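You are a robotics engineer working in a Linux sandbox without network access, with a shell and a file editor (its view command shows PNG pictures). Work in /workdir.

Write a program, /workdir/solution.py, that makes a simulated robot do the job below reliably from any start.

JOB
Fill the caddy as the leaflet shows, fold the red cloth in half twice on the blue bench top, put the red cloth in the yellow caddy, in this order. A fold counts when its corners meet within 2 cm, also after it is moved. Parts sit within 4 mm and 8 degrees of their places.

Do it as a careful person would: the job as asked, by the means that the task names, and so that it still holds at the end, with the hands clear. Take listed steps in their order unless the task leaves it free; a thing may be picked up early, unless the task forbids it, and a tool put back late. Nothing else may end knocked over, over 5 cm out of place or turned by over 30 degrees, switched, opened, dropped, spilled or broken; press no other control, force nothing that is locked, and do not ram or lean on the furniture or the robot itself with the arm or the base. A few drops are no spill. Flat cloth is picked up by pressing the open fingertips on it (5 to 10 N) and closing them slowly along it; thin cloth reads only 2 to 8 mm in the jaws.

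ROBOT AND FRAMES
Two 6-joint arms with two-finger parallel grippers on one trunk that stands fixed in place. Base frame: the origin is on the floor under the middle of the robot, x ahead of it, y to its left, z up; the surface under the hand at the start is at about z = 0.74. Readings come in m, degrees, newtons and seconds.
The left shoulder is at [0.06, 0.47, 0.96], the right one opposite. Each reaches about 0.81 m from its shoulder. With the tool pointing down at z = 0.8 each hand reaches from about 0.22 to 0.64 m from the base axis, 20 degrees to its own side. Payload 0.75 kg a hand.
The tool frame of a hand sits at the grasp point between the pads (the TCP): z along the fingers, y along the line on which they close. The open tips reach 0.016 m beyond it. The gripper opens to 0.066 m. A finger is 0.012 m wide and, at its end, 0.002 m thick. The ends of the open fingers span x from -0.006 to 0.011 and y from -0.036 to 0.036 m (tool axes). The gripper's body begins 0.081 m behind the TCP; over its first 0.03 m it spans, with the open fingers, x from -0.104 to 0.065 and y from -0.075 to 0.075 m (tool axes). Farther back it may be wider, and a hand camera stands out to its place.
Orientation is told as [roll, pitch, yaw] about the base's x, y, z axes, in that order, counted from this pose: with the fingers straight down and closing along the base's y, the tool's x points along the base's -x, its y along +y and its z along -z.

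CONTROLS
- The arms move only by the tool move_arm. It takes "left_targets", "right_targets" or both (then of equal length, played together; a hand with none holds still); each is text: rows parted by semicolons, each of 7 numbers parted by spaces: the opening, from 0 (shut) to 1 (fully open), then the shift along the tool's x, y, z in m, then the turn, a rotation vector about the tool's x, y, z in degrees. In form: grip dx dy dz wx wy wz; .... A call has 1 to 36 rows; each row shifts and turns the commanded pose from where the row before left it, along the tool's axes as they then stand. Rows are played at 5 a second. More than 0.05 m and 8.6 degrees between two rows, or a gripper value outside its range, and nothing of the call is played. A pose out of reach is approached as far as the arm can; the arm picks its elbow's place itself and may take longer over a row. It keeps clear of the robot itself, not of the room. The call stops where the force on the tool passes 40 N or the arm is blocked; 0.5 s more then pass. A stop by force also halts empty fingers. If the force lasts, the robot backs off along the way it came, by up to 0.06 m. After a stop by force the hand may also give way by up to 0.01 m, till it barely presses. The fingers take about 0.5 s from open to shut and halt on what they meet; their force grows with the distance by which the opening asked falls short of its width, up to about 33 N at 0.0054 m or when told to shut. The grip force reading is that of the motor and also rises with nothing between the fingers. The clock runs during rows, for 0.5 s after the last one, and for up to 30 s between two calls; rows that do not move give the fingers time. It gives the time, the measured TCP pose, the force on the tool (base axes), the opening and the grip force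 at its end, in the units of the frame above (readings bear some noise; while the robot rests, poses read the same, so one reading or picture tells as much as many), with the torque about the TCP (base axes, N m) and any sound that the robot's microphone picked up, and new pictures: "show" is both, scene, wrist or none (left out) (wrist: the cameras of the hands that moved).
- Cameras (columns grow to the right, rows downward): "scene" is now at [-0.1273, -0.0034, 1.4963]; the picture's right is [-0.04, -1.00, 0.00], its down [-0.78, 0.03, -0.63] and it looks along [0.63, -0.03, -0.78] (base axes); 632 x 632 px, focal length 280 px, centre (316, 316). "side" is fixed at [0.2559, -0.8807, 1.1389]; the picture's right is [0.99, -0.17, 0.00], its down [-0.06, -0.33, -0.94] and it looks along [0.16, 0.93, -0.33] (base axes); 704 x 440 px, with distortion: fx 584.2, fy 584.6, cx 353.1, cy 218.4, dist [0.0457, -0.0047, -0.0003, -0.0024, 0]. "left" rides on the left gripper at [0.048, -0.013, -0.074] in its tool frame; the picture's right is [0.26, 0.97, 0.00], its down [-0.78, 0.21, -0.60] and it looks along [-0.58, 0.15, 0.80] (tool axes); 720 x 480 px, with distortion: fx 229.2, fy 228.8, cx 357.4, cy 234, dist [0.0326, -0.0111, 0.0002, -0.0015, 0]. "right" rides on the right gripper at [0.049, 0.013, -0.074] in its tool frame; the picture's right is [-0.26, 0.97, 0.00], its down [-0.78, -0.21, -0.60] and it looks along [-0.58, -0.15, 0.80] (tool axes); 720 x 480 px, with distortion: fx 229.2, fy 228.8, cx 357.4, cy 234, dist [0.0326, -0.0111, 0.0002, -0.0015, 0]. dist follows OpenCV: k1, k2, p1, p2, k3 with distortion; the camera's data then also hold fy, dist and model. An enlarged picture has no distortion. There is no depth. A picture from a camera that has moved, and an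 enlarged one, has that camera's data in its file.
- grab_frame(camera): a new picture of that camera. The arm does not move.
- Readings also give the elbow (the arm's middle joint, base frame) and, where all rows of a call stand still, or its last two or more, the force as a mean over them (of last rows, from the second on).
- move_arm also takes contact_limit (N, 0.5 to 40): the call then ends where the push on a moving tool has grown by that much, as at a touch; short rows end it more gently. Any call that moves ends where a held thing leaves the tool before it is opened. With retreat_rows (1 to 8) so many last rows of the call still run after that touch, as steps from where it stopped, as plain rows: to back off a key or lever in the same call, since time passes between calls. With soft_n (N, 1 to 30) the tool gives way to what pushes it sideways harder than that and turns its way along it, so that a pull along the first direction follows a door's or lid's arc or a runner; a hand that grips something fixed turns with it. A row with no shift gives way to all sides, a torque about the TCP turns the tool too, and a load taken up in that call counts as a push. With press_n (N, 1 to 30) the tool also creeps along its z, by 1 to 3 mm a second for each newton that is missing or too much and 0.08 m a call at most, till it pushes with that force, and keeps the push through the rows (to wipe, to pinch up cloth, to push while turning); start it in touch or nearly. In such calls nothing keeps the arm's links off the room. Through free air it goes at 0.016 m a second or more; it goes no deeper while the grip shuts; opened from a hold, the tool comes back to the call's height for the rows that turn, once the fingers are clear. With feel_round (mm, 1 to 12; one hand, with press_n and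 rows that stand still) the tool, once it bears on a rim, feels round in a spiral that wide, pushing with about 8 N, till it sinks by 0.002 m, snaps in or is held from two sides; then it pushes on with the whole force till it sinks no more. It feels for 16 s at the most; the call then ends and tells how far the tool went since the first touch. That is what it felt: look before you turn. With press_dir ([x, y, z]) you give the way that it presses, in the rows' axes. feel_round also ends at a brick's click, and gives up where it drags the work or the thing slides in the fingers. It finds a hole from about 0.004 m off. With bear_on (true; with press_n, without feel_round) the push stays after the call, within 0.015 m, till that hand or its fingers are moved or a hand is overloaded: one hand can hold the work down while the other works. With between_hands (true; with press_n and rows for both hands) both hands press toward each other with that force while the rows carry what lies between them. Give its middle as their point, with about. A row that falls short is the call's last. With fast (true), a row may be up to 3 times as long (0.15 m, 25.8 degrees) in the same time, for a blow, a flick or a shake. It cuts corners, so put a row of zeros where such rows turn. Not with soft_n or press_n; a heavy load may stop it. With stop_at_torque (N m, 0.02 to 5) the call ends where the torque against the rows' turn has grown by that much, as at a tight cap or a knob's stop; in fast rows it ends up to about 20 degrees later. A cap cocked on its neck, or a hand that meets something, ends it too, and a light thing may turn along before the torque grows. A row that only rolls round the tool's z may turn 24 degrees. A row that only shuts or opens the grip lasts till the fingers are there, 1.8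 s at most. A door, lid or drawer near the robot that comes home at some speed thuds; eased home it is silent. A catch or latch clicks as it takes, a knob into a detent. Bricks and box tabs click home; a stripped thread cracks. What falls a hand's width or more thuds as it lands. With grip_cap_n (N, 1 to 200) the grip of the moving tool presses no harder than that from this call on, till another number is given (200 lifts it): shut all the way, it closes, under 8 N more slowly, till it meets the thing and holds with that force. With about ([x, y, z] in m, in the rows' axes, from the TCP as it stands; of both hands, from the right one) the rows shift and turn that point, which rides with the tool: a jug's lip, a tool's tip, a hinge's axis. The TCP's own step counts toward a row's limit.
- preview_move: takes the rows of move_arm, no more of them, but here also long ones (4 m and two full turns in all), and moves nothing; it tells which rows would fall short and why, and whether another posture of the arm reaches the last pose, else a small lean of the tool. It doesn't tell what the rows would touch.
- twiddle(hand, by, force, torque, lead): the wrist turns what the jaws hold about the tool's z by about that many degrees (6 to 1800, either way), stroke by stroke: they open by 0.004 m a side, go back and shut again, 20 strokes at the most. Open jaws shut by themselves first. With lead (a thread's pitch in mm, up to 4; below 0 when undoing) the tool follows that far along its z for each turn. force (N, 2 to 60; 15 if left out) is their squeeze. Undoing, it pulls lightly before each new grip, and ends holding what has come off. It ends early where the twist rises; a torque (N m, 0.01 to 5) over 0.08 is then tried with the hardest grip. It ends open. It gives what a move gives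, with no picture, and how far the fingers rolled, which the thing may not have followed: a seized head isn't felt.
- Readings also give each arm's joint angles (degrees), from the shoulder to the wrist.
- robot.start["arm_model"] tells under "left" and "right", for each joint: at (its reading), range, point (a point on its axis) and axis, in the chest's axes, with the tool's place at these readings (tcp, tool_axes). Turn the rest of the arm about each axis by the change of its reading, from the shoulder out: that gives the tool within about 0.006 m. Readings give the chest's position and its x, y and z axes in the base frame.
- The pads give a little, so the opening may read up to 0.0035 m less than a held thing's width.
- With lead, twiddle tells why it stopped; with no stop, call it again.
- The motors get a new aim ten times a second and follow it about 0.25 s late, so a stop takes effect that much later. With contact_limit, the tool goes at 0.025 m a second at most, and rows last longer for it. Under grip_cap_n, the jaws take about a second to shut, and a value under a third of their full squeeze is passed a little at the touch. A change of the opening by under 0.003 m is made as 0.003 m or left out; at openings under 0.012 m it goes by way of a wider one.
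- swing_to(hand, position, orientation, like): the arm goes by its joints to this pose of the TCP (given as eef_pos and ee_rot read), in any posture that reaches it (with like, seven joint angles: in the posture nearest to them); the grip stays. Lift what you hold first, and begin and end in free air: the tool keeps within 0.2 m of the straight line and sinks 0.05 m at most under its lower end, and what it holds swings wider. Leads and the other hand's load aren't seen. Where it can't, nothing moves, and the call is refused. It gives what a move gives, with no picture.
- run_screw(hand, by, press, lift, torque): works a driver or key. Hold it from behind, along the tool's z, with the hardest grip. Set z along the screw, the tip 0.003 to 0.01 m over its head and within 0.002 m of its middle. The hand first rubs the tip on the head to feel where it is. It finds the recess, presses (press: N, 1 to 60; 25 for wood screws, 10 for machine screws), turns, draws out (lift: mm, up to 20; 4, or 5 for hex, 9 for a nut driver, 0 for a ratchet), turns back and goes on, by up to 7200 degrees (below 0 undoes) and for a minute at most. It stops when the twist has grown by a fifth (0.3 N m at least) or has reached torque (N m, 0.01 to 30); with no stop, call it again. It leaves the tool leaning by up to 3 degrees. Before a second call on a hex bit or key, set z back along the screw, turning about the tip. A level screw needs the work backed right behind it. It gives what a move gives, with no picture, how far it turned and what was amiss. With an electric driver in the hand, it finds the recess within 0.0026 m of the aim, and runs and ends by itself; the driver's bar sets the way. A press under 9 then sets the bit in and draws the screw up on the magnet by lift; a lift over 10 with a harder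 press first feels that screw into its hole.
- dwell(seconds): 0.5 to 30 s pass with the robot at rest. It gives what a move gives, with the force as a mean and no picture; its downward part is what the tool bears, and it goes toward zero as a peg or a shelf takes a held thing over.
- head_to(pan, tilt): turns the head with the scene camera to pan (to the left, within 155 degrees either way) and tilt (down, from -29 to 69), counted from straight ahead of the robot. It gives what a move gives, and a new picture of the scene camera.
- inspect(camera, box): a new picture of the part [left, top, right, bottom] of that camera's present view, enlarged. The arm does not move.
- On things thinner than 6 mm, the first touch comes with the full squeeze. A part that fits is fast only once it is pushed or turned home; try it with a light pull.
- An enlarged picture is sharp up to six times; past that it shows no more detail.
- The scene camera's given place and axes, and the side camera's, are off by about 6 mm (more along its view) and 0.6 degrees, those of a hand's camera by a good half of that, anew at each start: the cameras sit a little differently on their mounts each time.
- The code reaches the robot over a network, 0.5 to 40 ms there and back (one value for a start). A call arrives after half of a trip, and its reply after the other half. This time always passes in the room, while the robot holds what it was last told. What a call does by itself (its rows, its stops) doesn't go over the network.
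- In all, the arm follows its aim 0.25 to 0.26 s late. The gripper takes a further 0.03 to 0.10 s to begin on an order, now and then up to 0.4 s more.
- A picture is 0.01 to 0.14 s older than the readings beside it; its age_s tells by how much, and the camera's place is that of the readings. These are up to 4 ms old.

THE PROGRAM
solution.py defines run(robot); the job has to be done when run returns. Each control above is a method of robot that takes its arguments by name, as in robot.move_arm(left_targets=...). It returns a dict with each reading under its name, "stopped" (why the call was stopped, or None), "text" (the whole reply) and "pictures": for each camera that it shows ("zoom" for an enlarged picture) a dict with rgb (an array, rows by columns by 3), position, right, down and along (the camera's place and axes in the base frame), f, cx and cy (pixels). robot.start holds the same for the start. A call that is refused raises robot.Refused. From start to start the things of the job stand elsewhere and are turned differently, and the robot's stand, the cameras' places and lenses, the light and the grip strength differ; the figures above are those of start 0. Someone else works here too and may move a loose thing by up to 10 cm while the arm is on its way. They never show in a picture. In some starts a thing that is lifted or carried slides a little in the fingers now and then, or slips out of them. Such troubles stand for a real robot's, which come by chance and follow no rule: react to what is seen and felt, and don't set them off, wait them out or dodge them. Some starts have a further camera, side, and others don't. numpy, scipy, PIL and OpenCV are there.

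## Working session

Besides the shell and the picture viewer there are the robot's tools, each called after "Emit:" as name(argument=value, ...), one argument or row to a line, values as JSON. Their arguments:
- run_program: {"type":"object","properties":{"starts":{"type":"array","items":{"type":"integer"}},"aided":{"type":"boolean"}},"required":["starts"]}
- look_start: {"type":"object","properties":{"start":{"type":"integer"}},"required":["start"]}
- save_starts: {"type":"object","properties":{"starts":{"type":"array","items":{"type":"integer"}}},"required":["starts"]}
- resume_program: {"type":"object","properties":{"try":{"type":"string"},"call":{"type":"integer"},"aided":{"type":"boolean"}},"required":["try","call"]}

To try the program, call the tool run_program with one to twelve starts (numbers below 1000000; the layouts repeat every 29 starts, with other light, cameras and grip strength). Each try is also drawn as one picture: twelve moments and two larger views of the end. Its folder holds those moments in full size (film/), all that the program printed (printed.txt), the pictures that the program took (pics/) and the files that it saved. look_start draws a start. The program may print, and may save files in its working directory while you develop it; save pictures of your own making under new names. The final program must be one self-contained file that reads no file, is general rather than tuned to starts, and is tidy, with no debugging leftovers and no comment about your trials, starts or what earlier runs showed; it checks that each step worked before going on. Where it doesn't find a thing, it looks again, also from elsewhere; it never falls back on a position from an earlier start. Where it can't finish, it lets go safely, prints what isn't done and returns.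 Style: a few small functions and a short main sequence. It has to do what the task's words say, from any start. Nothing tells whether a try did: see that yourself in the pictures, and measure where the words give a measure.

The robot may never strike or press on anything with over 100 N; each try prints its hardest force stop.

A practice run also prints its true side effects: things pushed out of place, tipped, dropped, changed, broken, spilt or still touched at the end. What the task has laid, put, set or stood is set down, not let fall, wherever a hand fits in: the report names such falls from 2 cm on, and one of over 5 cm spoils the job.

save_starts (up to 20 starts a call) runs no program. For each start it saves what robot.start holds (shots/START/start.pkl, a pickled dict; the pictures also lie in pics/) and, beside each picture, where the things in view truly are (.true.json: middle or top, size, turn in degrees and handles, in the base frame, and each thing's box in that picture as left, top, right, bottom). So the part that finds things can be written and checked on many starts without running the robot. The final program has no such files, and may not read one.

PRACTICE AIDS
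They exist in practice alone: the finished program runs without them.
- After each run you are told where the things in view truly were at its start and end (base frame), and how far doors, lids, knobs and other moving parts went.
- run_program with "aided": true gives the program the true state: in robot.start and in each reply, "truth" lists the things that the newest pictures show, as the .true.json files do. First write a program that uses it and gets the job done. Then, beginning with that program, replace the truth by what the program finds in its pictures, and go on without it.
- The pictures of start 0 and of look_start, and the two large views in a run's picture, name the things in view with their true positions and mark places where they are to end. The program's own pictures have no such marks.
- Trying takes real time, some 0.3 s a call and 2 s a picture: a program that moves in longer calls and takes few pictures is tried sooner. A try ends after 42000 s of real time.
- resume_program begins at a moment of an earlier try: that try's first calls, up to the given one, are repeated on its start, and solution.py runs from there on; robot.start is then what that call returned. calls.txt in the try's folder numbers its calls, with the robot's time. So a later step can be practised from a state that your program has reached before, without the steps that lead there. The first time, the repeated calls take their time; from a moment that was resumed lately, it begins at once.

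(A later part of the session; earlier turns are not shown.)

```bash
cd /workdir; cat src/f_fold.py; cat src/h2.py
```

```text
# ---------------------------------------------------------------- folding the cloth

EX, EY = np.eye(3)[:2]
CREASE = 0.023                      # how much cloth stands above the fingertips in a pinch


def see_cloth(cell):
    """The cloth in an enlarged scene picture, with the arms aside."""
    for arm in cell.arms:
        arm.park()
    outline = Cloth(cell.scene()).outline
    view = cell.scene(list(itertools.product(*zip(outline.min(0) - 0.03, outline.max(0) + 0.03))))
    cloth_truth(cell,'see',Cloth(view)) #DEV
    return Cloth(view)


def hover(arm, pose, cloth):
    """Go over a pose on the cloth, and measure the hand's place on the cloth's outline."""
    arm.swing(arm.eased(shifted(pose, UP * 0.13)))
    arm.jaws(1)
    eye, information, met = cloth.fit(arm.look())
    print('sight',arm.side,met.sum(),len(met),(gap(arm.eye(),eye)*U).round(1)) #DEV
    if met.sum() < 25 or norm(gap(arm.eye(), eye)[:3]) > 0.025:
        raise Trouble("the cloth isn't where it was")
    arm.learn_eye(eye, information)


def rise(arm, height=0.1):
    """Take the push off the bench and go up."""
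    arm.cell.play({arm: [(shifted(arm.aim, UP * lift), arm.grip) for lift in (0.02, 0.04)]})
    arm.move(arm.eased(shifted(arm.hand(), UP * height)))


def clench(cell, arms):
    """Shut the fingers on cloth; where they halt with a weak grip, shut them anew."""
    cell.play({arm: [(arm.aim, 0)] for arm in arms})
    for slack in (0.06, 0.08, 0.045, 0.11):
        weak = [arm for arm in arms if arm.reading("gripper_force") < 14]
        if weak:
            print('FIRM',[(a.reading('finger_gap'),a.reading('gripper_force')) for a in weak]) #DEV
            cell.play({arm: [(arm.aim, arm.reading("finger_gap") / 0.066 + slack - 0.03), (arm.aim, 0)] for arm in weak})


def nip(cell, poses, opening, newtons, drift=np.zeros(3)):
    """Press the open fingertips on the cloth and close them slowly along it, while the tools drift."""
    light = {}
    for arm, pose in poses.items():
        arm.jaws(opening)
        light[arm] = arm.press(pose, newtons)
        say(arm,'press',pose) #DEV
    openings = np.linspace(opening, 0.18, int((opening - 0.18) / 0.06) + 1)[1:]
    cell.play({arm: [(shifted(arm.aim, drift * (1 - x / opening) - UP * 0.0002 * (i % 2)), x)
                     for i, x in enumerate(openings)] for arm in poses})
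    cell.play({arm: [(shifted(light[arm], drift * 0.8), 0.18), (shifted(light[arm], drift + UP * 0.0005), 0.18)] for arm in poses})
    clench(cell, poses)
    for a,P in poses.items(): print('NIP',a.side[0],a.reading('finger_gap'),a.reading('gripper_force'),(gap(shifted(P,drift),a.hand())*U).round(1)) #DEV


def smooth(arm, opening):
    """Undo a pinch: the fingers open along the cloth, pressing it flat."""
    pushed = arm.loaded(arm.aim, -UP * 5)
    arm.cell.play({arm: [(shifted(pushed, UP * 0.0002 * (i % 2)), x) for i, x in enumerate(np.linspace(0, opening, 10))]})
    rise(arm)


def slip_out(arm, way):
    """Let go of cloth that lies on the lower finger: that one stays, then slides out along a way."""
    across = arm.hand()[:3, 1] * np.sign(arm.hand()[2, 1])
    arm.cell.play({arm: [(shifted(arm.aim, across * 0.033 * x), x) for x in (0.2, 0.3, 0.4)]})
    hand = arm.hand()
    arm.move(*(arm.eased(shifted(hand, way * out + UP * up)) for out, up in ((0.035, 0.004), (0.055, 0.03), (0.06, 0.12))), step=0.015)


def pinch_pose(arm, point, yaw):
    """The pose for a pinch that leans no more than the arm needs."""
    poses = (tip_pose(point, yaw, tilt) for tilt in rad(np.arange(6, 41, 2)))
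    return next((pose for pose in poses if arm.stretch(pose) < 0.572), None)


def fold_place(cell, cloth):
    """Where the once folded cloth is to lie: both hands reach it, and the right one stays clear of the caddy."""
    tall = max(seat(cell.caddy, part)[1, 3] for part in PARTS)
    right = max(0.02, caddy_corners(cell.caddy)[:, 1].max() + 0.04, tall + 0.13)
    return np.array([np.clip(cloth.middle[0] - 0.02, 0.375, 0.41), right + cloth.width / 2, BENCH + 0.001])


def draw_near(cell, cloth):
    """Slide the flat cloth by its right edge to where the right hand reaches it."""
    arm, place = cell.left, fold_place(cell, cloth)
    start = cloth.rim(cloth.middle, -cloth.leftward) + cloth.leftward * 0.03 - UP * 0.001
    pose = tip_pose(start, heading(-cloth.leftward))
    hover(arm, pose, cloth)
    arm.press(pose, 4)
    arm.move(tip_pose(place - EY * (cloth.width / 2 - 0.03), -np.pi / 2), step=0.012)
    rise(arm)


def pinch_middle(cell, cloth):
    """Pinch the cloth up at both ends of its middle line. Gives the poses of the hands."""
    poses = {}
    for arm, near, far, side in ((cell.left, 0, 3, 1), (cell.right, 1, 2, -1)):
        point = cloth.corners[far] + unit(cloth.corners[near] - cloth.corners[far]) * (cloth.depth / 2 - side * V['skew'] + V['off'])
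        point = cloth.rim(point - cloth.leftward * side * 0.03, cloth.leftward * side) - cloth.leftward * side * V['inset'] - UP * 0.001
        poses[arm] = pinch_pose(arm, point, heading(-cloth.leftward * side))
        if poses[arm] is None:
            raise Trouble(f"the {arm.side} hand doesn't reach the cloth")
        hover(arm, poses[arm], cloth)
    nip(cell, poses, V['op'], 8)
    for arm, opening in itertools.product(poses, (0.75, 0.65, 0.8)):
        if arm.reading("finger_gap") < 0.0023:
            smooth(arm, V['op'])
            cloth_truth(cell,'smoothed',pic=True) #DEV
            nip(cell, {arm: poses[arm]}, opening, 8)
    if min(arm.reading("finger_gap") for arm in poses) < 0.0015:
        for arm in poses:
            smooth(arm, V['op'])
        raise Trouble("the fingers didn't get hold of the cloth")
    return poses


def first_fold(cell):
    """Lift the cloth by its middle line, so that it hangs in two halves, and lay it down away from the robot."""
    cloth = see_cloth(cell)
    if norm(((cloth.corners[1] + cloth.corners[2]) / 2 - cell.right.shoulder)[:2]) > V['far']:
        draw_near(cell, cloth)
        cloth = see_cloth(cell)
    poses = pinch_middle(cell, cloth)
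    left, right = ((pose @ TIP)[:3, 3] for pose in poses.values())
    start = frame(turn(UP * heading(np.cross(left - right, UP))), (left + right) / 2)
    half = cloth.depth / 2
    hang, goal = half - CREASE, frame(origin=fold_place(cell, cloth) + EX * (half / 2 - CREASE))
    drag = hang + 0.03

    def go(*stops):
        cell.move({arm: [arm.eased(line @ nudge([x, side * taut * V['pull'] / 2, z, 0, rad(roll), 0]) @ inv(start) @ poses[arm])
                         for line, x, z, roll, taut in stops] for arm, side in zip(poses, (1, -1))}, step=0.02)

    top = shifted(goal, -EX * drag)
    go((start, 0, 0.02, 0, 0.3), (start, 0, half / 2, 0, 1), (blend(start, top, 0.1), 0, half, 0, 1),
       *((blend(start, top, share), 0, half + 0.02, 0, 1) for share in (0.25, 0.5, 0.75, 1)))
    cloth_truth(cell,'up',pic=True) #DEV
    go(*((goal, -drag * (1 - share), height, 15 * share, 1) for share, height in
         ((0, hang + 0.005), (0.25, hang - 0.02), (0.45, hang * 0.68), (0.65, hang * 0.44), (0.85, hang * 0.2), (1, 0.008))))
    cell.play({arm: [(arm.aim, 0.25), (arm.aim, 0.45)] for arm in poses})
    go((goal, 0.04, 0.012, 15, 1), (goal, 0.045, 0.04, 15, 1), (goal, 0.04, 0.13, 15, 1))


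def scoop(arm, point, cloth):
    """Take the edge of the folded cloth at a point of its right end: one finger holds it down, the other gets under it."""
    for opening, roll in ((0.65, 4), (0.7, 5), (0.6, 3)):
        half = opening * 0.033
        pose = tip_pose(point + cloth.leftward * (half - 0.005) + UP * half * np.sin(rad(roll)), heading(cloth.ahead), 0, rad(roll))
        hover(arm, pose, cloth)
        nip(arm.cell, {arm: pose}, opening, 7, cloth.leftward * half)
        if arm.reading("finger_gap") > 0.0018:
            return
        arm.jaws(0.3)
        rise(arm)
    raise Trouble("the fingers didn't get under the cloth")


def second_fold(cell):
    """Take the near right corner of both layers and roll it over, on a slant at first, to the near left one."""
    arm, cloth = cell.left, see_cloth(cell)
    yaw, start, end = heading(cloth.ahead), cloth.corner(1), cloth.corner(0)
    scoop(arm, cloth.rim(start + cloth.ahead * 0.02 + cloth.leftward * 0.03, -cloth.leftward), cloth)
    held = arm.tip() * [1, 1, 0] + UP * BENCH
    arm.look(); print('g',((held-start)*1e3).round()) #DEV

    def mirrored(share, slant, height):
        normal = along(yaw + rad(90 - slant))
        point = held + 2 * ((start + share * (end - start) - held) @ normal) * normal
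        return arm.eased(tip_pose(point + UP * height, yaw - rad(2 * slant), 0, -rad(45)))

    arm.move(tip_pose(held + UP * 0.02, yaw), tip_pose(held + UP * 0.08 + along(yaw + rad(45)) * 0.025, yaw - rad(45), 0, -rad(25)),
             mirrored(0.315, 45, 0.08), step=0.02)
    cloth_truth(cell,'a',pic=True); intool(arm) #DEV
    arm.move(mirrored(0.42, 38, 0.08), mirrored(0.485, 22, 0.08), mirrored(0.5, 9, 0.064), step=0.02)
    cloth_truth(cell,'c',pic=True); arm.look() #DEV
    goal = shifted(mirrored(0.5, 0, 0.014), cloth.leftward * V['tail'])
    arm.move(shifted(goal, UP * 0.012), goal, step=0.015)
    arm.settle(goal, 0.002, 2)
    say(arm,'laid',goal); cloth_truth(cell,'laid'); arm.look(); intool(arm) #DEV
    slip_out(arm, cloth.leftward)


# ---------------------------------------------------------------- putting the cloth in the caddy

OVERHANG = 0.04


def face_pose(packet, back, height, opening):
    """The hand's pose at the open corner of the folded cloth: its lower fingertip is `back` from where it
    grips, and at a height over the bench. The packet's frame lies at that corner."""
    pose = tip_pose(np.array([0.028, -0.025, height]) - along(rad(-20)) * back, rad(45), 0, -rad(45))
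    return packet @ shifted(pose, -pose[:3, 1] * opening / 2)


def slide_out(cell):
    """Slide the folded cloth till its open corner hangs over the bench's left edge. Gives the frame of that corner,
    and the cloth's size."""
    arm, cloth = cell.left, see_cloth(cell)
    xs = np.arange(0.27, 0.6, 0.005)
    brink = find_brink(cell.turn_head(30), xs, np.arange(cloth.corners[0, 1] + 0.03, 1.1, 0.002))
    touch = tip_pose((cloth.depth / 2, -OVERHANG - 0.022, 0.005), np.pi / 2)
    packet = on_bench(cloth.corner(0), heading(cloth.ahead))
    hover(arm, packet @ touch, cloth)
    arm.press(packet @ touch, 4)
    packet = on_bench((0.345, brink + OVERHANG))
    while not arm.reaches(face_pose(packet, 0.045, -0.028, 0.066)) and packet[0, 3] > 0.245:
        packet = shifted(packet, -EX * 0.005)
    arm.move(shifted(packet, -EY * 0.08) @ touch, shifted(packet, -EY * 0.03) @ touch, step=0.015)
    packet[1, 3] = OVERHANG + find_brink(arm.look(), arm.tip()[0] + np.arange(-0.15, 0.15, 0.003), brink + np.arange(-0.03, 0.03, 0.001))
    print('brink',round(brink,4),round(packet[1,3]-OVERHANG,4),apply(cell.G,[.4,TRUTH['blue bench topT']['top'][1]+.615,.74])[1].round(4)) #DEV
    arm.move(packet @ touch, step=0.015)
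    rise(arm)
    cloth_truth(cell,'slid',pic=True,F=packet) #DEV
    return packet, cloth


def take_by_faces(arm, packet):
    """Grip all the layers of the overhanging corner, from above and below."""
    arm.carry(arm.eased(face_pose(packet, 0.055, 0.06, 0.066)))
    arm.move(arm.eased(face_pose(packet, 0.055, -0.028, 0.066)), step=0.02)
    arm.move(face_pose(packet, 0, -0.028, 0.066), step=0.015)
    arm.settle(face_pose(packet, 0, -0.028, 0.066))
    say(arm,'under',face_pose(packet, 0, -0.028, 0.066)); arm.look() #DEV
    heights, openings = np.linspace((-0.028, 0.066), (0.002, 0.016), 9)[1:].T
    aims = arm.aims([face_pose(packet, 0, height, opening) for height, opening in zip(heights, openings)])
    arm.cell.play({arm: list(zip(aims, openings / 0.066))})
    arm.jaws(0)
    clench(arm.cell, [arm])
    say(arm,'shut'); cloth_truth(arm.cell,'shut',pic=True); intool(arm) #DEV
    if arm.reading("finger_gap") < 0.003:
        raise Trouble("the fingers haven't got all the layers of the cloth")


def lay_in(cell):
    """Lift the folded cloth by its open corner, let it hang, and lay it out in the caddy's bay."""
    arm, (packet, cloth) = cell.left, slide_out(cell)
    take_by_faces(arm, packet)
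    held, size = inv(packet) @ arm.hand() @ TIP, np.array([cloth.depth, -cloth.width, 0])
    way, length = unit((size - held[:3, 3]) * [1, 1, 0]), norm((size - held[:3, 3])[:2]) - 0.008
    place = cell.caddy @ frame(origin=np.array([-0.033, 0, FLOOR]) - size / 2)
    if V.get('bench'): place=on_bench((.365,.16))@frame(origin=-size/2) #DEV
    print('size',size,length) #DEV

    def over(corner, onward, height, lean):
        axes = turn(np.cross(way, UP) * rad(lean)) @ held[:3, :3]
        return arm.eased(corner @ frame(axes, held[:3, 3] * [1, 1, 0] + (way * onward + UP * height) * length) @ inv(TIP))

    arm.move(*(over(packet, *stop) for stop in ((0, 0.05, 0), (0.085, 0.25, 0), (0.25, 0.55, -5), (0.47, 0.8, -10),
                                                 (0.68, 0.97, -15), (0.76, 1.2, -17))), step=0.02)
    cloth_truth(cell,'hang',pic=True); intool(arm) #DEV
    cell.turn_head(0)
    arm.move(shifted(over(packet, 0.76, 1.55, -17), -EY * 0.1), over(place, 0.3, 1.55, -17), over(place, 0.8, 1.45, -17),
             over(place, 0.82, 1.1, -17))
    cloth_truth(cell,'over',pic=True,F=place) #DEV
    arm.move(*(over(place, onward, height, -17) for onward, height in ((0.8, 0.98), (0.72, 0.9), (0.55, 0.72))), step=0.015)
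    cloth_truth(cell,'touch',pic=True,F=place) #DEV
    arm.move(*(over(place, onward, height, -17) for onward, height in ((0.33, 0.5), (0.13, 0.27), (0, 0.07))), step=0.015)
    say(arm,'laid',over(place,0,.07,-17)); cloth_truth(cell,'laid',pic=True,F=place); arm.look() #DEV
    slip_out(arm, -place[:3, :3] @ way)
    arm.park(); cloth_truth(cell,'in',pic=True,F=place) #DEV


OVERHANG=.045
V.update(gx=.045,tab=.03,r0=35,r1=15,h1=.014,extra=.008,ex=0,x0=.31,top=.92)
def edge_pose(strip,back,height,opening):
    pose=tip_pose((V['gx'],back-V['tab'],height),0,0,-rad(V['r0']))
    return strip@shifted(pose,-pose[:3,1]*opening/2)
def to_edge(cell):
    arm,cloth=cell.left,see_cloth(cell)
    brink=apply(cell.G,[.4,V['by']+.615,.74])[1]
    touch=tip_pose((cloth.depth/2,-OVERHANG-.022,.003),np.pi/2)
    strip=on_bench(cloth.corner(0),heading(cloth.ahead))
    hover(arm,strip@touch,cloth); arm.press(strip@touch,7)
    strip=on_bench((V['x0'],brink+OVERHANG))
    arm.move(shifted(strip,-EY*.08)@touch,strip@touch,step=.015)
    rise(arm); inF(cell,'slid',strip)
    return strip,cloth
def inF(cell,tag,F,pic=False):
    if pic:
        cell.scene(apply(F,[[-.03,.03,0],[.2,-.42,0],[.2,.03,.2],[-.03,-.42,0]]))
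    c=apply(inv(F),own(cell)); print('F',tag,mm(c[[0,3,1,2]]),'d',mm((c[[0,3]].mean(0)-c[[1,2]].mean(0))[:2]),'S',spread(c),cell.left.reading('finger_gap'))
def fold2(cell,**kw):
    V.update(kw); arm=cell.left
    strip,cloth=to_edge(cell); cell.turn_head(25)
    arm.carry(arm.eased(edge_pose(strip,.04,.06,.066)))
    arm.move(arm.eased(edge_pose(strip,.04,-.026,.066)),step=.02)
    arm.move(edge_pose(strip,0,-.026,.066),step=.015); arm.settle(edge_pose(strip,0,-.026,.066))
    hs,os=np.linspace((-.026,.066),(.002,.016),9)[1:].T
    cell.play({arm:list(zip(arm.aims([edge_pose(strip,0,h,o) for h,o in zip(hs,os)]),os/.066))})
    arm.jaws(0); clench(cell,[arm]); inF(cell,'shut',strip); intool(arm)
    L=cloth.width; A=L/2-V['tab']
    def at(s,h,roll,off=np.zeros(3)): return strip@tip_pose(np.array([V['gx'],-L/2-A*s,A*h])+off,0,0,rad(roll))
    r0,r1=V['r0'],V['r1']; k=V['top']/.92
    arm.move(at(-.99,.08,-r0),at(-.9,.22,-r0),at(-.6,.55*k,-r0*.6),at(-.3,.8*k,-r0*.3),at(0,.92*k,0),step=.02); inF(cell,'apex',strip,1)
    arm.move(at(.3,.8*k,r1*.4),at(.55,.57*k,r1*.8),step=.02); inF(cell,'mid',strip,1)
    c=apply(inv(strip),own(cell)); off=(c[[1,2]].mean(0)-[0,-L,0])*[1,1,0]+[V['ex'],V['extra'],0]
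    end=at(1,V['h1']/A,r1,off)
    arm.move(at(.8,.33,r1,off*.8),at(.96,.07+V['h1']/A,r1,off),end,step=.015); arm.settle(end,.002,2)
    inF(cell,'laid',strip,1); intool(arm); print('tip',mm(apply(inv(strip),arm.tip())))
    if r1<=25:
        cell.play({arm:[(arm.aim,x) for x in (.2,.4,.6,.8,1)]}); inF(cell,'open',strip)
        arm.move(shifted(arm.hand(),np.array([0,-.012,.004])),shifted(arm.hand(),np.array([0,-.02,.04])),shifted(arm.hand(),UP*.12),step=.02)
    else:
        slip_out(arm,-EY)
    arm.park(); inF(cell,'end',strip,1)
```

```bash
cd /workdir; cat src/d_fill.py; cat src/b_item.py
```

```text
# ---------------------------------------------------------------- filling the caddy

CARRY = 0.135                       # how far a part is lifted to pass over the others


def corners_round(part, pose, margin):
    reach = part.radius + margin
    return apply(pose, list(itertools.product((-reach, reach), (-reach, reach), (-0.01, part.height + 0.005))))


def seat(caddy, part):
    """A part's pose in its hole; its x is the way that the label faces."""
    return caddy @ frame(turn(UP * -np.pi / 2), (*HOLES[part.name][:2], FLOOR))


def grasp(part, foot, yaw, tilt):
    return tool_pose(foot + UP * part.grip, yaw, tilt)


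def work_area(cell):
    y = cell.caddy[1, 3]
    return np.array(list(itertools.product((0.2, 0.7), (y - 0.36, y + 0.5), (BENCH, BENCH + 0.12))))


def overview(cell):
    """A scene picture of the work area; if the caddy has been moved, it is found anew."""
    for arm in cell.arms:
        arm.park()
    view, corners = cell.scene(work_area(cell)), caddy_corners(cell.caddy)
    eye, _, met = fit_caddy(view, cell.caddy, (0.003, 0.005))
    keep('over',view,cell.right,PARTS[0],T=dict(TRUTH),G=getattr(cell,'G',None)) #DEV
    print('over',met.sum(),np.abs(view.pixel(corners, eye) - view.pixel(corners)).max().round(1)) #DEV
    if met.sum() < 80 or np.abs(view.pixel(corners, eye) - view.pixel(corners)).max() > 3:
        survey(cell)
        view = cell.scene(work_area(cell))
    return view


def seated(cell, part):
    """Whether a part's cap shows where it belongs."""
    goal = seat(cell.caddy, part)
    view = cell.scene(corners_round(part, goal, 0.03))
    cover = coverage(view, colours(view) == part.cap, goal[None],
                     np.linspace(part.cap_foot + 0.003, part.height, 5), np.linspace(-0.6, 0.6, 5) * part.cap_radius)
    print('seated',part.name,cover,err(cell,part,goal)) #DEV
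    return cover[0] > 0.3


def lookouts(cell, view):
    """Pictures to search in, each with its camera: the scene's, then the hands' from above."""
    yield view, cell.scene
    for arm, y in ((cell.right, cell.caddy[1, 3]), (cell.left, cell.caddy[1, 3] + 0.35)):
        point = np.array([0.3, np.clip(y, arm.shoulder[1] - 0.4, arm.shoulder[1] + 0.4), 1.1])
        arm.swing(tool_pose(point, 0, rad(15)))
        yield arm.look(work_area(cell)), arm.look
        arm.park()


def locate(cell, view, part):
    """A part's pose, and whether the way that its label faces is known."""
    for view, camera in lookouts(cell, view):
        for score, pose in find_part(view, part):
            close = camera(corners_round(part, pose, 0.03))
            standing = pose[2, 2] > 0.5
            pose, share = fit_part(close, part, pose, (0.012, 0.012, 0.003, 0.003, 0.003) if standing else
                                   (0.008, 0.008, 0.012, 0.1, 0.1))
            keep('cand',close,cell.right,part,fit=pose,G=getattr(cell,'G',None)) #DEV
            print('cand',part.name,round(score,2),round(share,2),standing,pose[:3,3]) #DEV
            if share > 0.47 and not standing:
                raise Trouble(f"the {part.name} is lying")
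            if share > 0.47:
                way = label_heading(close, part, pose[:3, 3]) if part.label else 0
                hidden = heading(pose[:3, 3] - close.pose[:3, 3])
                return frame(turn(UP * (hidden if way is None else way)), pose[:3, 3]), way is not None
    raise Trouble(f"the {part.name} isn't in view")


def awkwardness(arm, part, foot, yaw, tilt):
    """How awkward it is to hold a standing part in this way; inf if the arm can't."""
    pose = grasp(part, foot, yaw, tilt)
    swerve, stretch = np.arccos(np.cos(yaw - arm.bearing(foot))), arm.stretch(shifted(pose, UP * 0.04))
    if swerve > rad(160) - 2 * tilt * (tilt > rad(20)) or stretch > STRETCH:
        return np.inf
    to_eye = unit(((pose @ arm.mount)[:3, 3] - foot)[:2])
    ways = [(seat(arm.cell.caddy, other)[:3, 3] - foot)[:2] for other in PARTS[:PARTS.index(part)]]
    hidden = any(norm(way) < 0.055 and unit(way) @ to_eye > 0.7 for way in ways)
    return tilt + swerve * (0.05 + tilt) + 10 * max(0, stretch - 0.555) + hidden * (0.1 if part.label else 1)


def plan(arm, part, pose, goal, tilts, slack):
    """The least awkward way to take a part and set it down within `slack` of the goal's turn:
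    (awkwardness, tilt, yaw to take, yaw to set down)."""
    yaws, spin = rad(np.arange(0, 360, 10)), heading(goal[:, 0]) - heading(pose[:, 0])
    amiss = np.where(np.cos(yaws[:, None] - yaws) < np.cos(slack) - 1e-6, np.inf, 0)
    ways = []
    for tilt in rad(tilts):
        taking, setting = (np.array([awkwardness(arm, part, at[:3, 3], yaw + more, tilt) for yaw in yaws])
                           for at, more in ((pose, 0), (goal, spin)))
        costs = taking[:, None] + setting + amiss
        i, j = np.unravel_index(costs.argmin(), costs.shape)
        ways.append((costs[i, j], tilt, yaws[i], yaws[j] + spin))
    return min(ways)


def free_spots(cell, view):
    """Points of the bench and of the caddy's bay with nothing near them."""
    tones = colours(view)
    bench = np.array(list(itertools.product(np.arange(0.28, 0.56, 0.02), np.arange(-0.7, 0.3, 0.02), [BENCH])))
    bay = apply(cell.caddy, list(itertools.product((-0.09, -0.06, -0.03), (-0.08, -0.04, 0, 0.04, 0.08), [FLOOR])))
    round_them = [along(angle) * reach for angle in rad(np.arange(0, 360, 20)) for reach in (0.01, 0.022, 0.034)]
    return np.concatenate([spots[sample(np.float32(tones == colour), view.pixel(spots[:, None] + round_them)).min(1) > 0.5]
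                           for spots, colour in ((bench, "bench"), (bay, "yellow"))])


def choose_move(cell, spots, part, pose, known):
    """Arm, goal and way: into the hole if that can be done, else to a better place on the bench."""
    goal, foot = seat(cell.caddy, part), pose[:3, 3]
    for arm in (cell.right, cell.left) * known:
        way = plan(arm, part, pose, goal, range(0, 31, 5), 0 if part.label else np.pi)
        if way[0] < np.inf and (arm is cell.right or arm.stretch(grasp(part, goal[:3, 3], way[3], way[1])) < 0.56):
            return arm, goal, way
    top = UP * (part.grip + 0.04)
    arm = min(cell.arms, key=lambda arm: arm.least_tilt(foot + top) + (arm is cell.left) * 0.1)
    leans = np.array([(max(arm.least_tilt(at + top) for at in (foot, spot)), cell.right.least_tilt(spot + top)) for spot in spots])
    costs = leans.sum(1) + np.abs(norm(spots - cell.right.shoulder, axis=1) - 0.47) + 0.2 * norm(spots - foot, axis=1)
    for i in np.argsort(costs)[:np.isfinite(costs).sum()]:
        goal = frame(turn(UP * heading(cell.lenses["scene"].told[:3, 3] - spots[i])), spots[i])
        way = plan(arm, part, pose, goal, np.degrees(leans[i, 0]) + np.arange(0, 7, 2), np.pi if known else 1)
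        if way[0] < np.inf:
            return arm, goal, way
    raise Trouble(f"no arm can move the {part.name}")


def take(arm, part, pose, yaw, tilt):
    """Grip a standing part by its cap and lift it."""
    hover = grasp(part, pose[:3, 3], yaw, tilt) @ frame(origin=(0, 0, -0.055))
    arm.swing(arm.raised(hover, 0.06))
    arm.grip = 2 * part.cap_radius / 0.066 + 0.33
    arm.move(hover)
    view = arm.look(corners_round(part, pose, 0.025))
    seen, share = fit_part(view, part, pose, (0.015, 0.015, 0.009, 0.02, 0.02))
    keep('take',view,arm,part,fit=seen,guess=pose) #DEV
    print('take',part.name,arm.side,round(share,2),(gap(pose,seen)*U).round(1)) #DEV
    if share < 0.45:
        raise Trouble(f"the {part.name} is no longer there")
    goal = grasp(part, seen[:3, 3] + (seen[:3, 2] - UP) * part.grip, yaw, tilt)
    arm.move(goal @ frame(origin=(0, 0, -0.012)), step=0.02)
    arm.settle(goal, 0.0025, 3)
    arm.jaws(0, 0, grip_cap_n=25)
    say(arm,'shut',goal) #DEV
    if not 2 * part.cap_radius - 0.005 < arm.reading("finger_gap") < 2 * part.radius + 0.004:
        raise Trouble(f"the fingers missed the {part.name}")
    hand = arm.hand()
    arm.held = inv(hand) @ frame(pose[:3, :3], seen[:3, 3])
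    arm.move(shifted(hand, UP * 0.034), arm.raised(hand, CARRY), step=0.015)


def sight_held(arm, part, sightings, points=()):
    """Measure how the part lies in the fingers, in a picture that also holds the points.
    Reflections and edges behind it can mislead, so the sighting nearest to the others counts."""
    hand = arm.hand()
    view = arm.look([*corners_round(part, hand @ arm.held, 0.02), *points])
    pose, share = fit_part(view, part, hand @ arm.held, (0.004, 0.004, 0.004, 0.03, 0.03))
    slid, more = fit_part(view, part, hand @ arm.held, (0.008, 0.008, 0.015, 0.25, 0.25))
    print('held',round(share,2),round(more,2),(twist(inv(hand@arm.held)@pose)*U).round(1),(twist(inv(hand@arm.held)@slid)*U).round(1),'foot',(apply(inv(hand),pose[:3,3])*1e3).round(1)) #DEV
    keep('held',view,arm,part,fit=pose,guess=hand@arm.held) #DEV
    if max(share, more) < 0.45:
        raise Trouble(f"the {part.name} isn't seen in the fingers")
    if more > share + 0.12:
        sightings.clear()
        pose = slid
    sightings.insert(0, inv(hand) @ pose)
    arm.held = min(sightings, key=lambda held: sum(norm((held - other)[:3, 3]) for other in sightings))
    return view


def sight_hole(arm, part, sightings):
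    """Look at the held part over the caddy. Gives its seat, as the arm would go to it."""
    caddy = arm.cell.caddy
    view = sight_held(arm, part, sightings, corners_round(part, seat(caddy, part), 0.04)[::2] + UP * RIM)
    eye, _, met = fit_caddy(view, caddy)
    print('hole',met.sum(),(gap(view.pose,eye)*U).round(1)) #DEV
    if met.sum() < 40:
        raise Trouble(f"the hole for the {part.name} isn't in sight")
    return seat(view.pose @ inv(eye) @ caddy, part)


def upright(arm, goal, yaw):
    """The tool's pose, at about that yaw, that stands the held part on the goal."""
    pose = goal @ inv(arm.held)
    return goal @ frame(turn(UP * (yaw + np.pi / 2 - heading(pose[:, 1])))) @ inv(arm.held)


def lower(arm, goal, mouth):
    """Lower the held part's foot to the goal, or till it meets something; it is brought dead on line
    at the height of the hole's mouth. Gives the height that is left."""
    lagging, foot = 0, (arm.hand() @ arm.held)[:3, 3]
    for _ in range(40):
        miss, height = goal[:3, 3] - foot, foot[2] - goal[2, 3]
        if height < 0.001 or lagging > 0.0045:
            break
        inside = height < mouth - 0.005
        off_line = 0 < height - mouth < 0.005 and norm(miss[:2]) > 0.0006 and lagging < 0.002
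        drop = min(height, 0.005) if inside else 0 if off_line else 0.002
        due = foot + arm.creep(arm.held[:3, 3], np.r_[miss[:2] * (0 if inside else 0.8), -drop])
        foot = (arm.hand() @ arm.held)[:3, 3]
        lagging = max(0, 0.9 * lagging + foot[2] - due[2])
        print('  low',((foot-goal[:3,3])*1e3).round(1),drop,round(lagging*1e3,1),arm.reading('force')) #DEV
    return foot[2] - goal[2, 3]


def let_go(arm):
    """Open a little and withdraw."""
    arm.jaws(*(np.linspace(0.003, 0.011, 3) + min(arm.reading("finger_gap"), 0.055)) / 0.066)
    arm.held, hand = None, arm.hand()
    arm.move(arm.raised(hand, 0.035), arm.raised(hand, 0.09), step=0.015)


def insert(arm, part, yaw):
    """Put the held part into its hole."""
    goal, mouth = seat(arm.cell.caddy, part), RIM - FLOOR
    arm.carry(arm.raised(upright(arm, goal, yaw), CARRY))
    for attempt in range(4):
        sightings = [arm.held]
        for height in (0.055, 0.035 - 0.004 * attempt, 0.012):
            arm.move(arm.raised(upright(arm, goal, yaw), mouth + height), step=0.015)
            goal = sight_hole(arm, part, sightings)
        left = lower(arm, goal, mouth)
        print('left',part.name,round(left*1e3,1)) #DEV
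        if left < 0.012:
            return let_go(arm)
        arm.move(arm.raised(arm.hand(), 0.03), step=0.01)
    raise Trouble(f"the {part.name} doesn't go into its hole")


def stand(arm, part, goal, yaw):
    """Stand the held part on the bench."""
    arm.carry(arm.raised(upright(arm, goal, yaw), CARRY))
    sightings = [arm.held]
    for height in (0.05, 0.025):
        arm.move(arm.raised(upright(arm, goal, yaw), height), step=0.015)
        with contextlib.suppress(Trouble):
            sight_held(arm, part, sightings)
    arm.move(shifted(upright(arm, goal, yaw), UP * 0.014), step=0.015)
    lower(arm, shifted(goal, UP * -0.02), -1)
    let_go(arm)


def recover(arm, part, spots):
    """After a mishap: stand what the hand still holds on a free spot, and withdraw."""
    hand = arm.hand()
    if arm.held is None or arm.reading("finger_gap") < 0.008:
        return let_go(arm)
    arm.move(arm.raised(hand, 0.034), arm.raised(hand, 0.08), step=0.015)
    for spot in sorted(spots, key=lambda spot: norm(spot - hand[:3, 3])):
        if arm.reaches(shifted(upright(arm, frame(origin=spot), arm.bearing(spot)), UP * 0.04)):
            return stand(arm, part, frame(origin=spot), arm.bearing(spot))
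    raise Trouble(f"there is no place to put the {part.name} down")


def stow(cell, part):
    """Bring a part into its hole, by way of the bench where it has to be turned or handed over."""
    view = overview(cell)
    for _ in range(7):
        spots, (pose, known) = free_spots(cell, view), locate(cell, view, part)
        print('loc',part.name,pose[:3,3],known,err(cell,part,pose)) #DEV
        arm, goal, (_, tilt, yaw, end_yaw) = choose_move(cell, spots, part, pose, known)
        print('plan',arm.side,goal[:3,3],np.degrees([tilt,yaw,end_yaw]).round()) #DEV
        direct = np.allclose(goal, seat(cell.caddy, part))
        try:
            take(arm, part, pose, yaw, tilt)
            insert(arm, part, end_yaw) if direct else stand(arm, part, goal, end_yaw)
        except Trouble as trouble:
            print(f"{trouble}; trying again")
            recover(arm, part, spots)
        view = overview(cell)
        if direct and seated(cell, part):
            return
    raise Trouble(f"the {part.name} isn't in its hole")


def fill(cell):
    for part in PARTS:
        stow(cell, part)


# ---------------------------------------------------------------- the parts

Part = collections.namedtuple("Part", "name cap body height radius shoulder cap_radius cap_foot grip label")
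BOTTLE = (0.085, 0.0177, 0.06, 0.0135, 0.07, 0.087, 0.053)
PEN = (0.125, 0.0067, 0.1, 0.0077, 0.1, 0.114, None)
PARTS = [*(Part(colour, colour, "white", *BOTTLE) for colour in ("purple", "blue", "green", "red")),
         Part("spirit", "black", "black", 0.089, 0.0124, 0.062, 0.0095, 0.072, 0.089, 0.038),
         Part("thermometer", "orange", "grey", *PEN), Part("marker", "black", "black", *PEN)]

PALETTE = [                         # how things show, in shade and in gloss
    ("bench", 130, 155, 180), ("bench", 158, 176, 200), ("white", 215, 215, 215), ("grey", 115, 120, 132),
    ("black", 55, 52, 56), ("black", 85, 84, 90), ("yellow", 200, 175, 50), ("yellow", 235, 225, 150),
    ("yellow", 160, 130, 30), ("orange", 225, 135, 50), ("orange", 230, 160, 95), ("purple", 170, 88, 208),
    ("blue", 70, 125, 215), ("blue", 105, 155, 230), ("green", 80, 187, 117), ("red", 217, 86, 85),
    ("red", 225, 135, 133)]


def colours(view):
    """For each pixel, the name of the nearest colour of the palette; the bench sets the white balance."""
    def tone(rgb):
        return np.log(np.asarray(rgb) + 12) @ [[1.6, 0, 0.15], [-1.6, 1, 0.15], [0, -1, 0.15]]

    ahead = view.on_plane(np.indices(view.rgb.shape[:2])[::-1].transpose(1, 2, 0), BENCH)[..., 0]
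    bench = view.rgb[(view.rgb[..., 2] > 1.1 * view.rgb[..., 0] + 5) & (ahead > 0.25) & (ahead < 0.85)]
    gains = PALETTE[0][1:] / np.median(bench, 0) if len(bench) else np.ones(3)
    tones = tone(view.rgb * np.sqrt(gains * gains.mean()))
    return np.array([name for name, *_ in PALETTE])[np.argmin([norm(tones - tone(rgb), axis=2) for _, *rgb in PALETTE], 0)]


def coverage(view, mask, poses, heights, widths):
    """For each pose of a part, the share of points at these heights and sideways offsets that fall on the mask."""
    feet, axes = poses[:, None, :3, 3], poses[:, None, :3, 2]
    sides = unit(np.cross(axes, feet - view.pose[:3, 3]))
    height, width = np.array(list(itertools.product(heights, widths))).T[..., None]
    return np.nan_to_num(sample(mask.astype(np.float32), view.pixel(feet + axes * height + sides * width))).mean(1)


def likeness(view, masks, part, poses):
    """For each pose, how well the colours on and round the part's cap and body fit, from 0 to 1."""
    def share(which, heights, widths):
        return coverage(view, masks[which], poses, heights, widths)

    cap, body = np.linspace(part.cap_foot, part.height, 4), np.linspace(part.height - 0.08, part.cap_foot - 0.025, 5)
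    inside, outside = np.array([-0.7, 0, 0.7]), np.array([-1, 1])
    return (share(0, cap, inside * part.cap_radius) * (0.4 + 0.6 * share(1, body, inside * part.radius))
            * (1 - share(0, cap, outside * (part.cap_radius + 0.004)))
            * (1 - share(0, [part.height + 1.5 * part.cap_radius + 0.004], inside * part.cap_radius) / 2)
            * (1 - share(1, body, outside * (part.radius + 0.004))))


def find_part(view, part):
    """The likeliest poses of a part that stands or lies in a picture, best first."""
    tones = colours(view)
    masks, found = (tones == part.cap, tones == part.body), []
    pixels = np.argwhere(masks[0][::2, ::2])[:, ::-1] * 2
    for axes in [np.eye(3)] + [turn(UP * yaw) @ turn([0, np.pi / 2, 0]) for yaw in rad(np.arange(0, 360, 10))]:
        reach = axes[:, 2] * (part.cap_foot + part.height) / 2
        feet = view.on_plane(pixels, BENCH + 0.002 + max(reach[2], part.radius)) - reach
        feet = feet[(feet[:, 0] > 0.17) & (feet[:, 0] < 0.8)][:30000]
        if len(feet):
            poses = np.tile(frame(axes), (len(feet), 1, 1))
            poses[:, :3, 3] = feet
            scores = likeness(view, masks, part, poses) * (1 if axes[2, 2] > 0.5 else 0.5)
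            for _ in range(3):
                found.append((scores.max(), poses[scores.argmax()]))
                scores = scores * (norm(feet - feet[scores.argmax()], axis=1) > 0.03)
    return [(score, pose) for score, pose in sorted(found, key=lambda fit: -fit[0])[:4] if score > 0.15]


def part_edges(part, eye):
    """Short edges on a part's outline and under its cap, seen from a point; all in the part's frame."""
    facing, edges = heading(eye), []
    for radius, low, high in ((part.radius, 0.001, part.shoulder), (part.cap_radius, part.cap_foot, part.height - 0.001)):
        half = np.arccos(min(radius / norm(eye[:2]), 1))
        for side, z in itertools.product((-half, half), np.arange(low + 0.002, high - 0.002, 0.002)):
            edges.append([along(facing + side) * radius + UP * (z + end) for end in (0, 0.0005)])
        rims = [(low, eye[2] > 0 or low > 0.001)] + [(high, eye[2] < high)] * (low > 0.001)
        for z, near in rims:
            for angle in np.linspace(-half, half, 20) if near else np.linspace(half, 2 * np.pi - half, 28):
                edges.append([along(facing + angle + end) * radius + UP * z for end in (-0.02, 0.02)])
    return np.transpose(edges, (1, 0, 2))


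def contrast(before, after):
    """Over 1 where two colours differ clearly."""
    return norm(before - after, axis=-1) / (0.0125 * (before + after).mean(-1) + 2)


def fit_part(view, part, pose, spread):
    """A part's pose (origin at its foot) fitted to a picture, and the share of its edges that were met.

    The spread bounds the shift of its top and its lean from the given pose.
    """
    edges = part_edges(part, apply(inv(pose), view.pose[:3, 3])) - UP * part.height
    smooth, blurred = (cv2.GaussianBlur(view.rgb, (0, 0), sigma) for sigma in (1, 2.5))
    steps = np.random.default_rng(0).uniform(-1, 1, (3000, 6)) * np.r_[spread, 0]
    tops = pose @ frame(origin=UP * part.height) @ np.array([nudge(step) for step in steps])
    middle, normal = middles(view.pixel(apply_each(tops, edges[:, ::2])))
    scores = np.nansum(np.minimum(contrast(sample(blurred, middle + 2 * normal), sample(blurred, middle - 2 * normal)), 6), 1)

    def strength(pixels):
        rows = sample(smooth, pixels)
        return np.log2(1 + contrast(rows[:, :-4], rows[:, 4:]))

    fits = []
    for top in tops[np.argsort(-scores)[:6]]:
        x, _, met = fit_edges(lambda x: view.pixel(apply(top @ nudge(np.r_[x, 0]), edges)), strength,
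                              np.array(spread) / 2, (10, 6, 4, 3, 3))
        fits.append((top @ nudge(np.r_[x, 0]) @ frame(origin=-UP * part.height), met.mean()))
    return max(fits, key=lambda fit: fit[1])


def label_heading(view, part, foot):
    """The way that a standing bottle's label faces, or None if it is hidden."""
    angles = heading(view.pose[:3, 3] - foot) + rad(np.arange(-70, 71))
    ring = foot + np.array([along(angle) for angle in angles]) * part.radius
    rows = UP * np.linspace(-0.0025, 0.0025, 6)[:, None, None]
    band, plain = (sample(view.rgb.min(2), view.pixel(ring + rows + UP * z)) for z in (part.label, 0.0635))
    printed = np.nan_to_num(np.abs(band - plain.mean(0)).max(0))
    level = max(0.5 * np.percentile(printed, 92), 30)
    ways = angles[70] + rad(np.arange(-135, 136))
    scores = (np.abs(ways[:, None] - angles) <= rad(65)) @ np.clip(printed / level - 1, -0.5, 0.5)
    return ways[scores > scores.max() - 0.01].mean() if scores.max() > 6 else None
```

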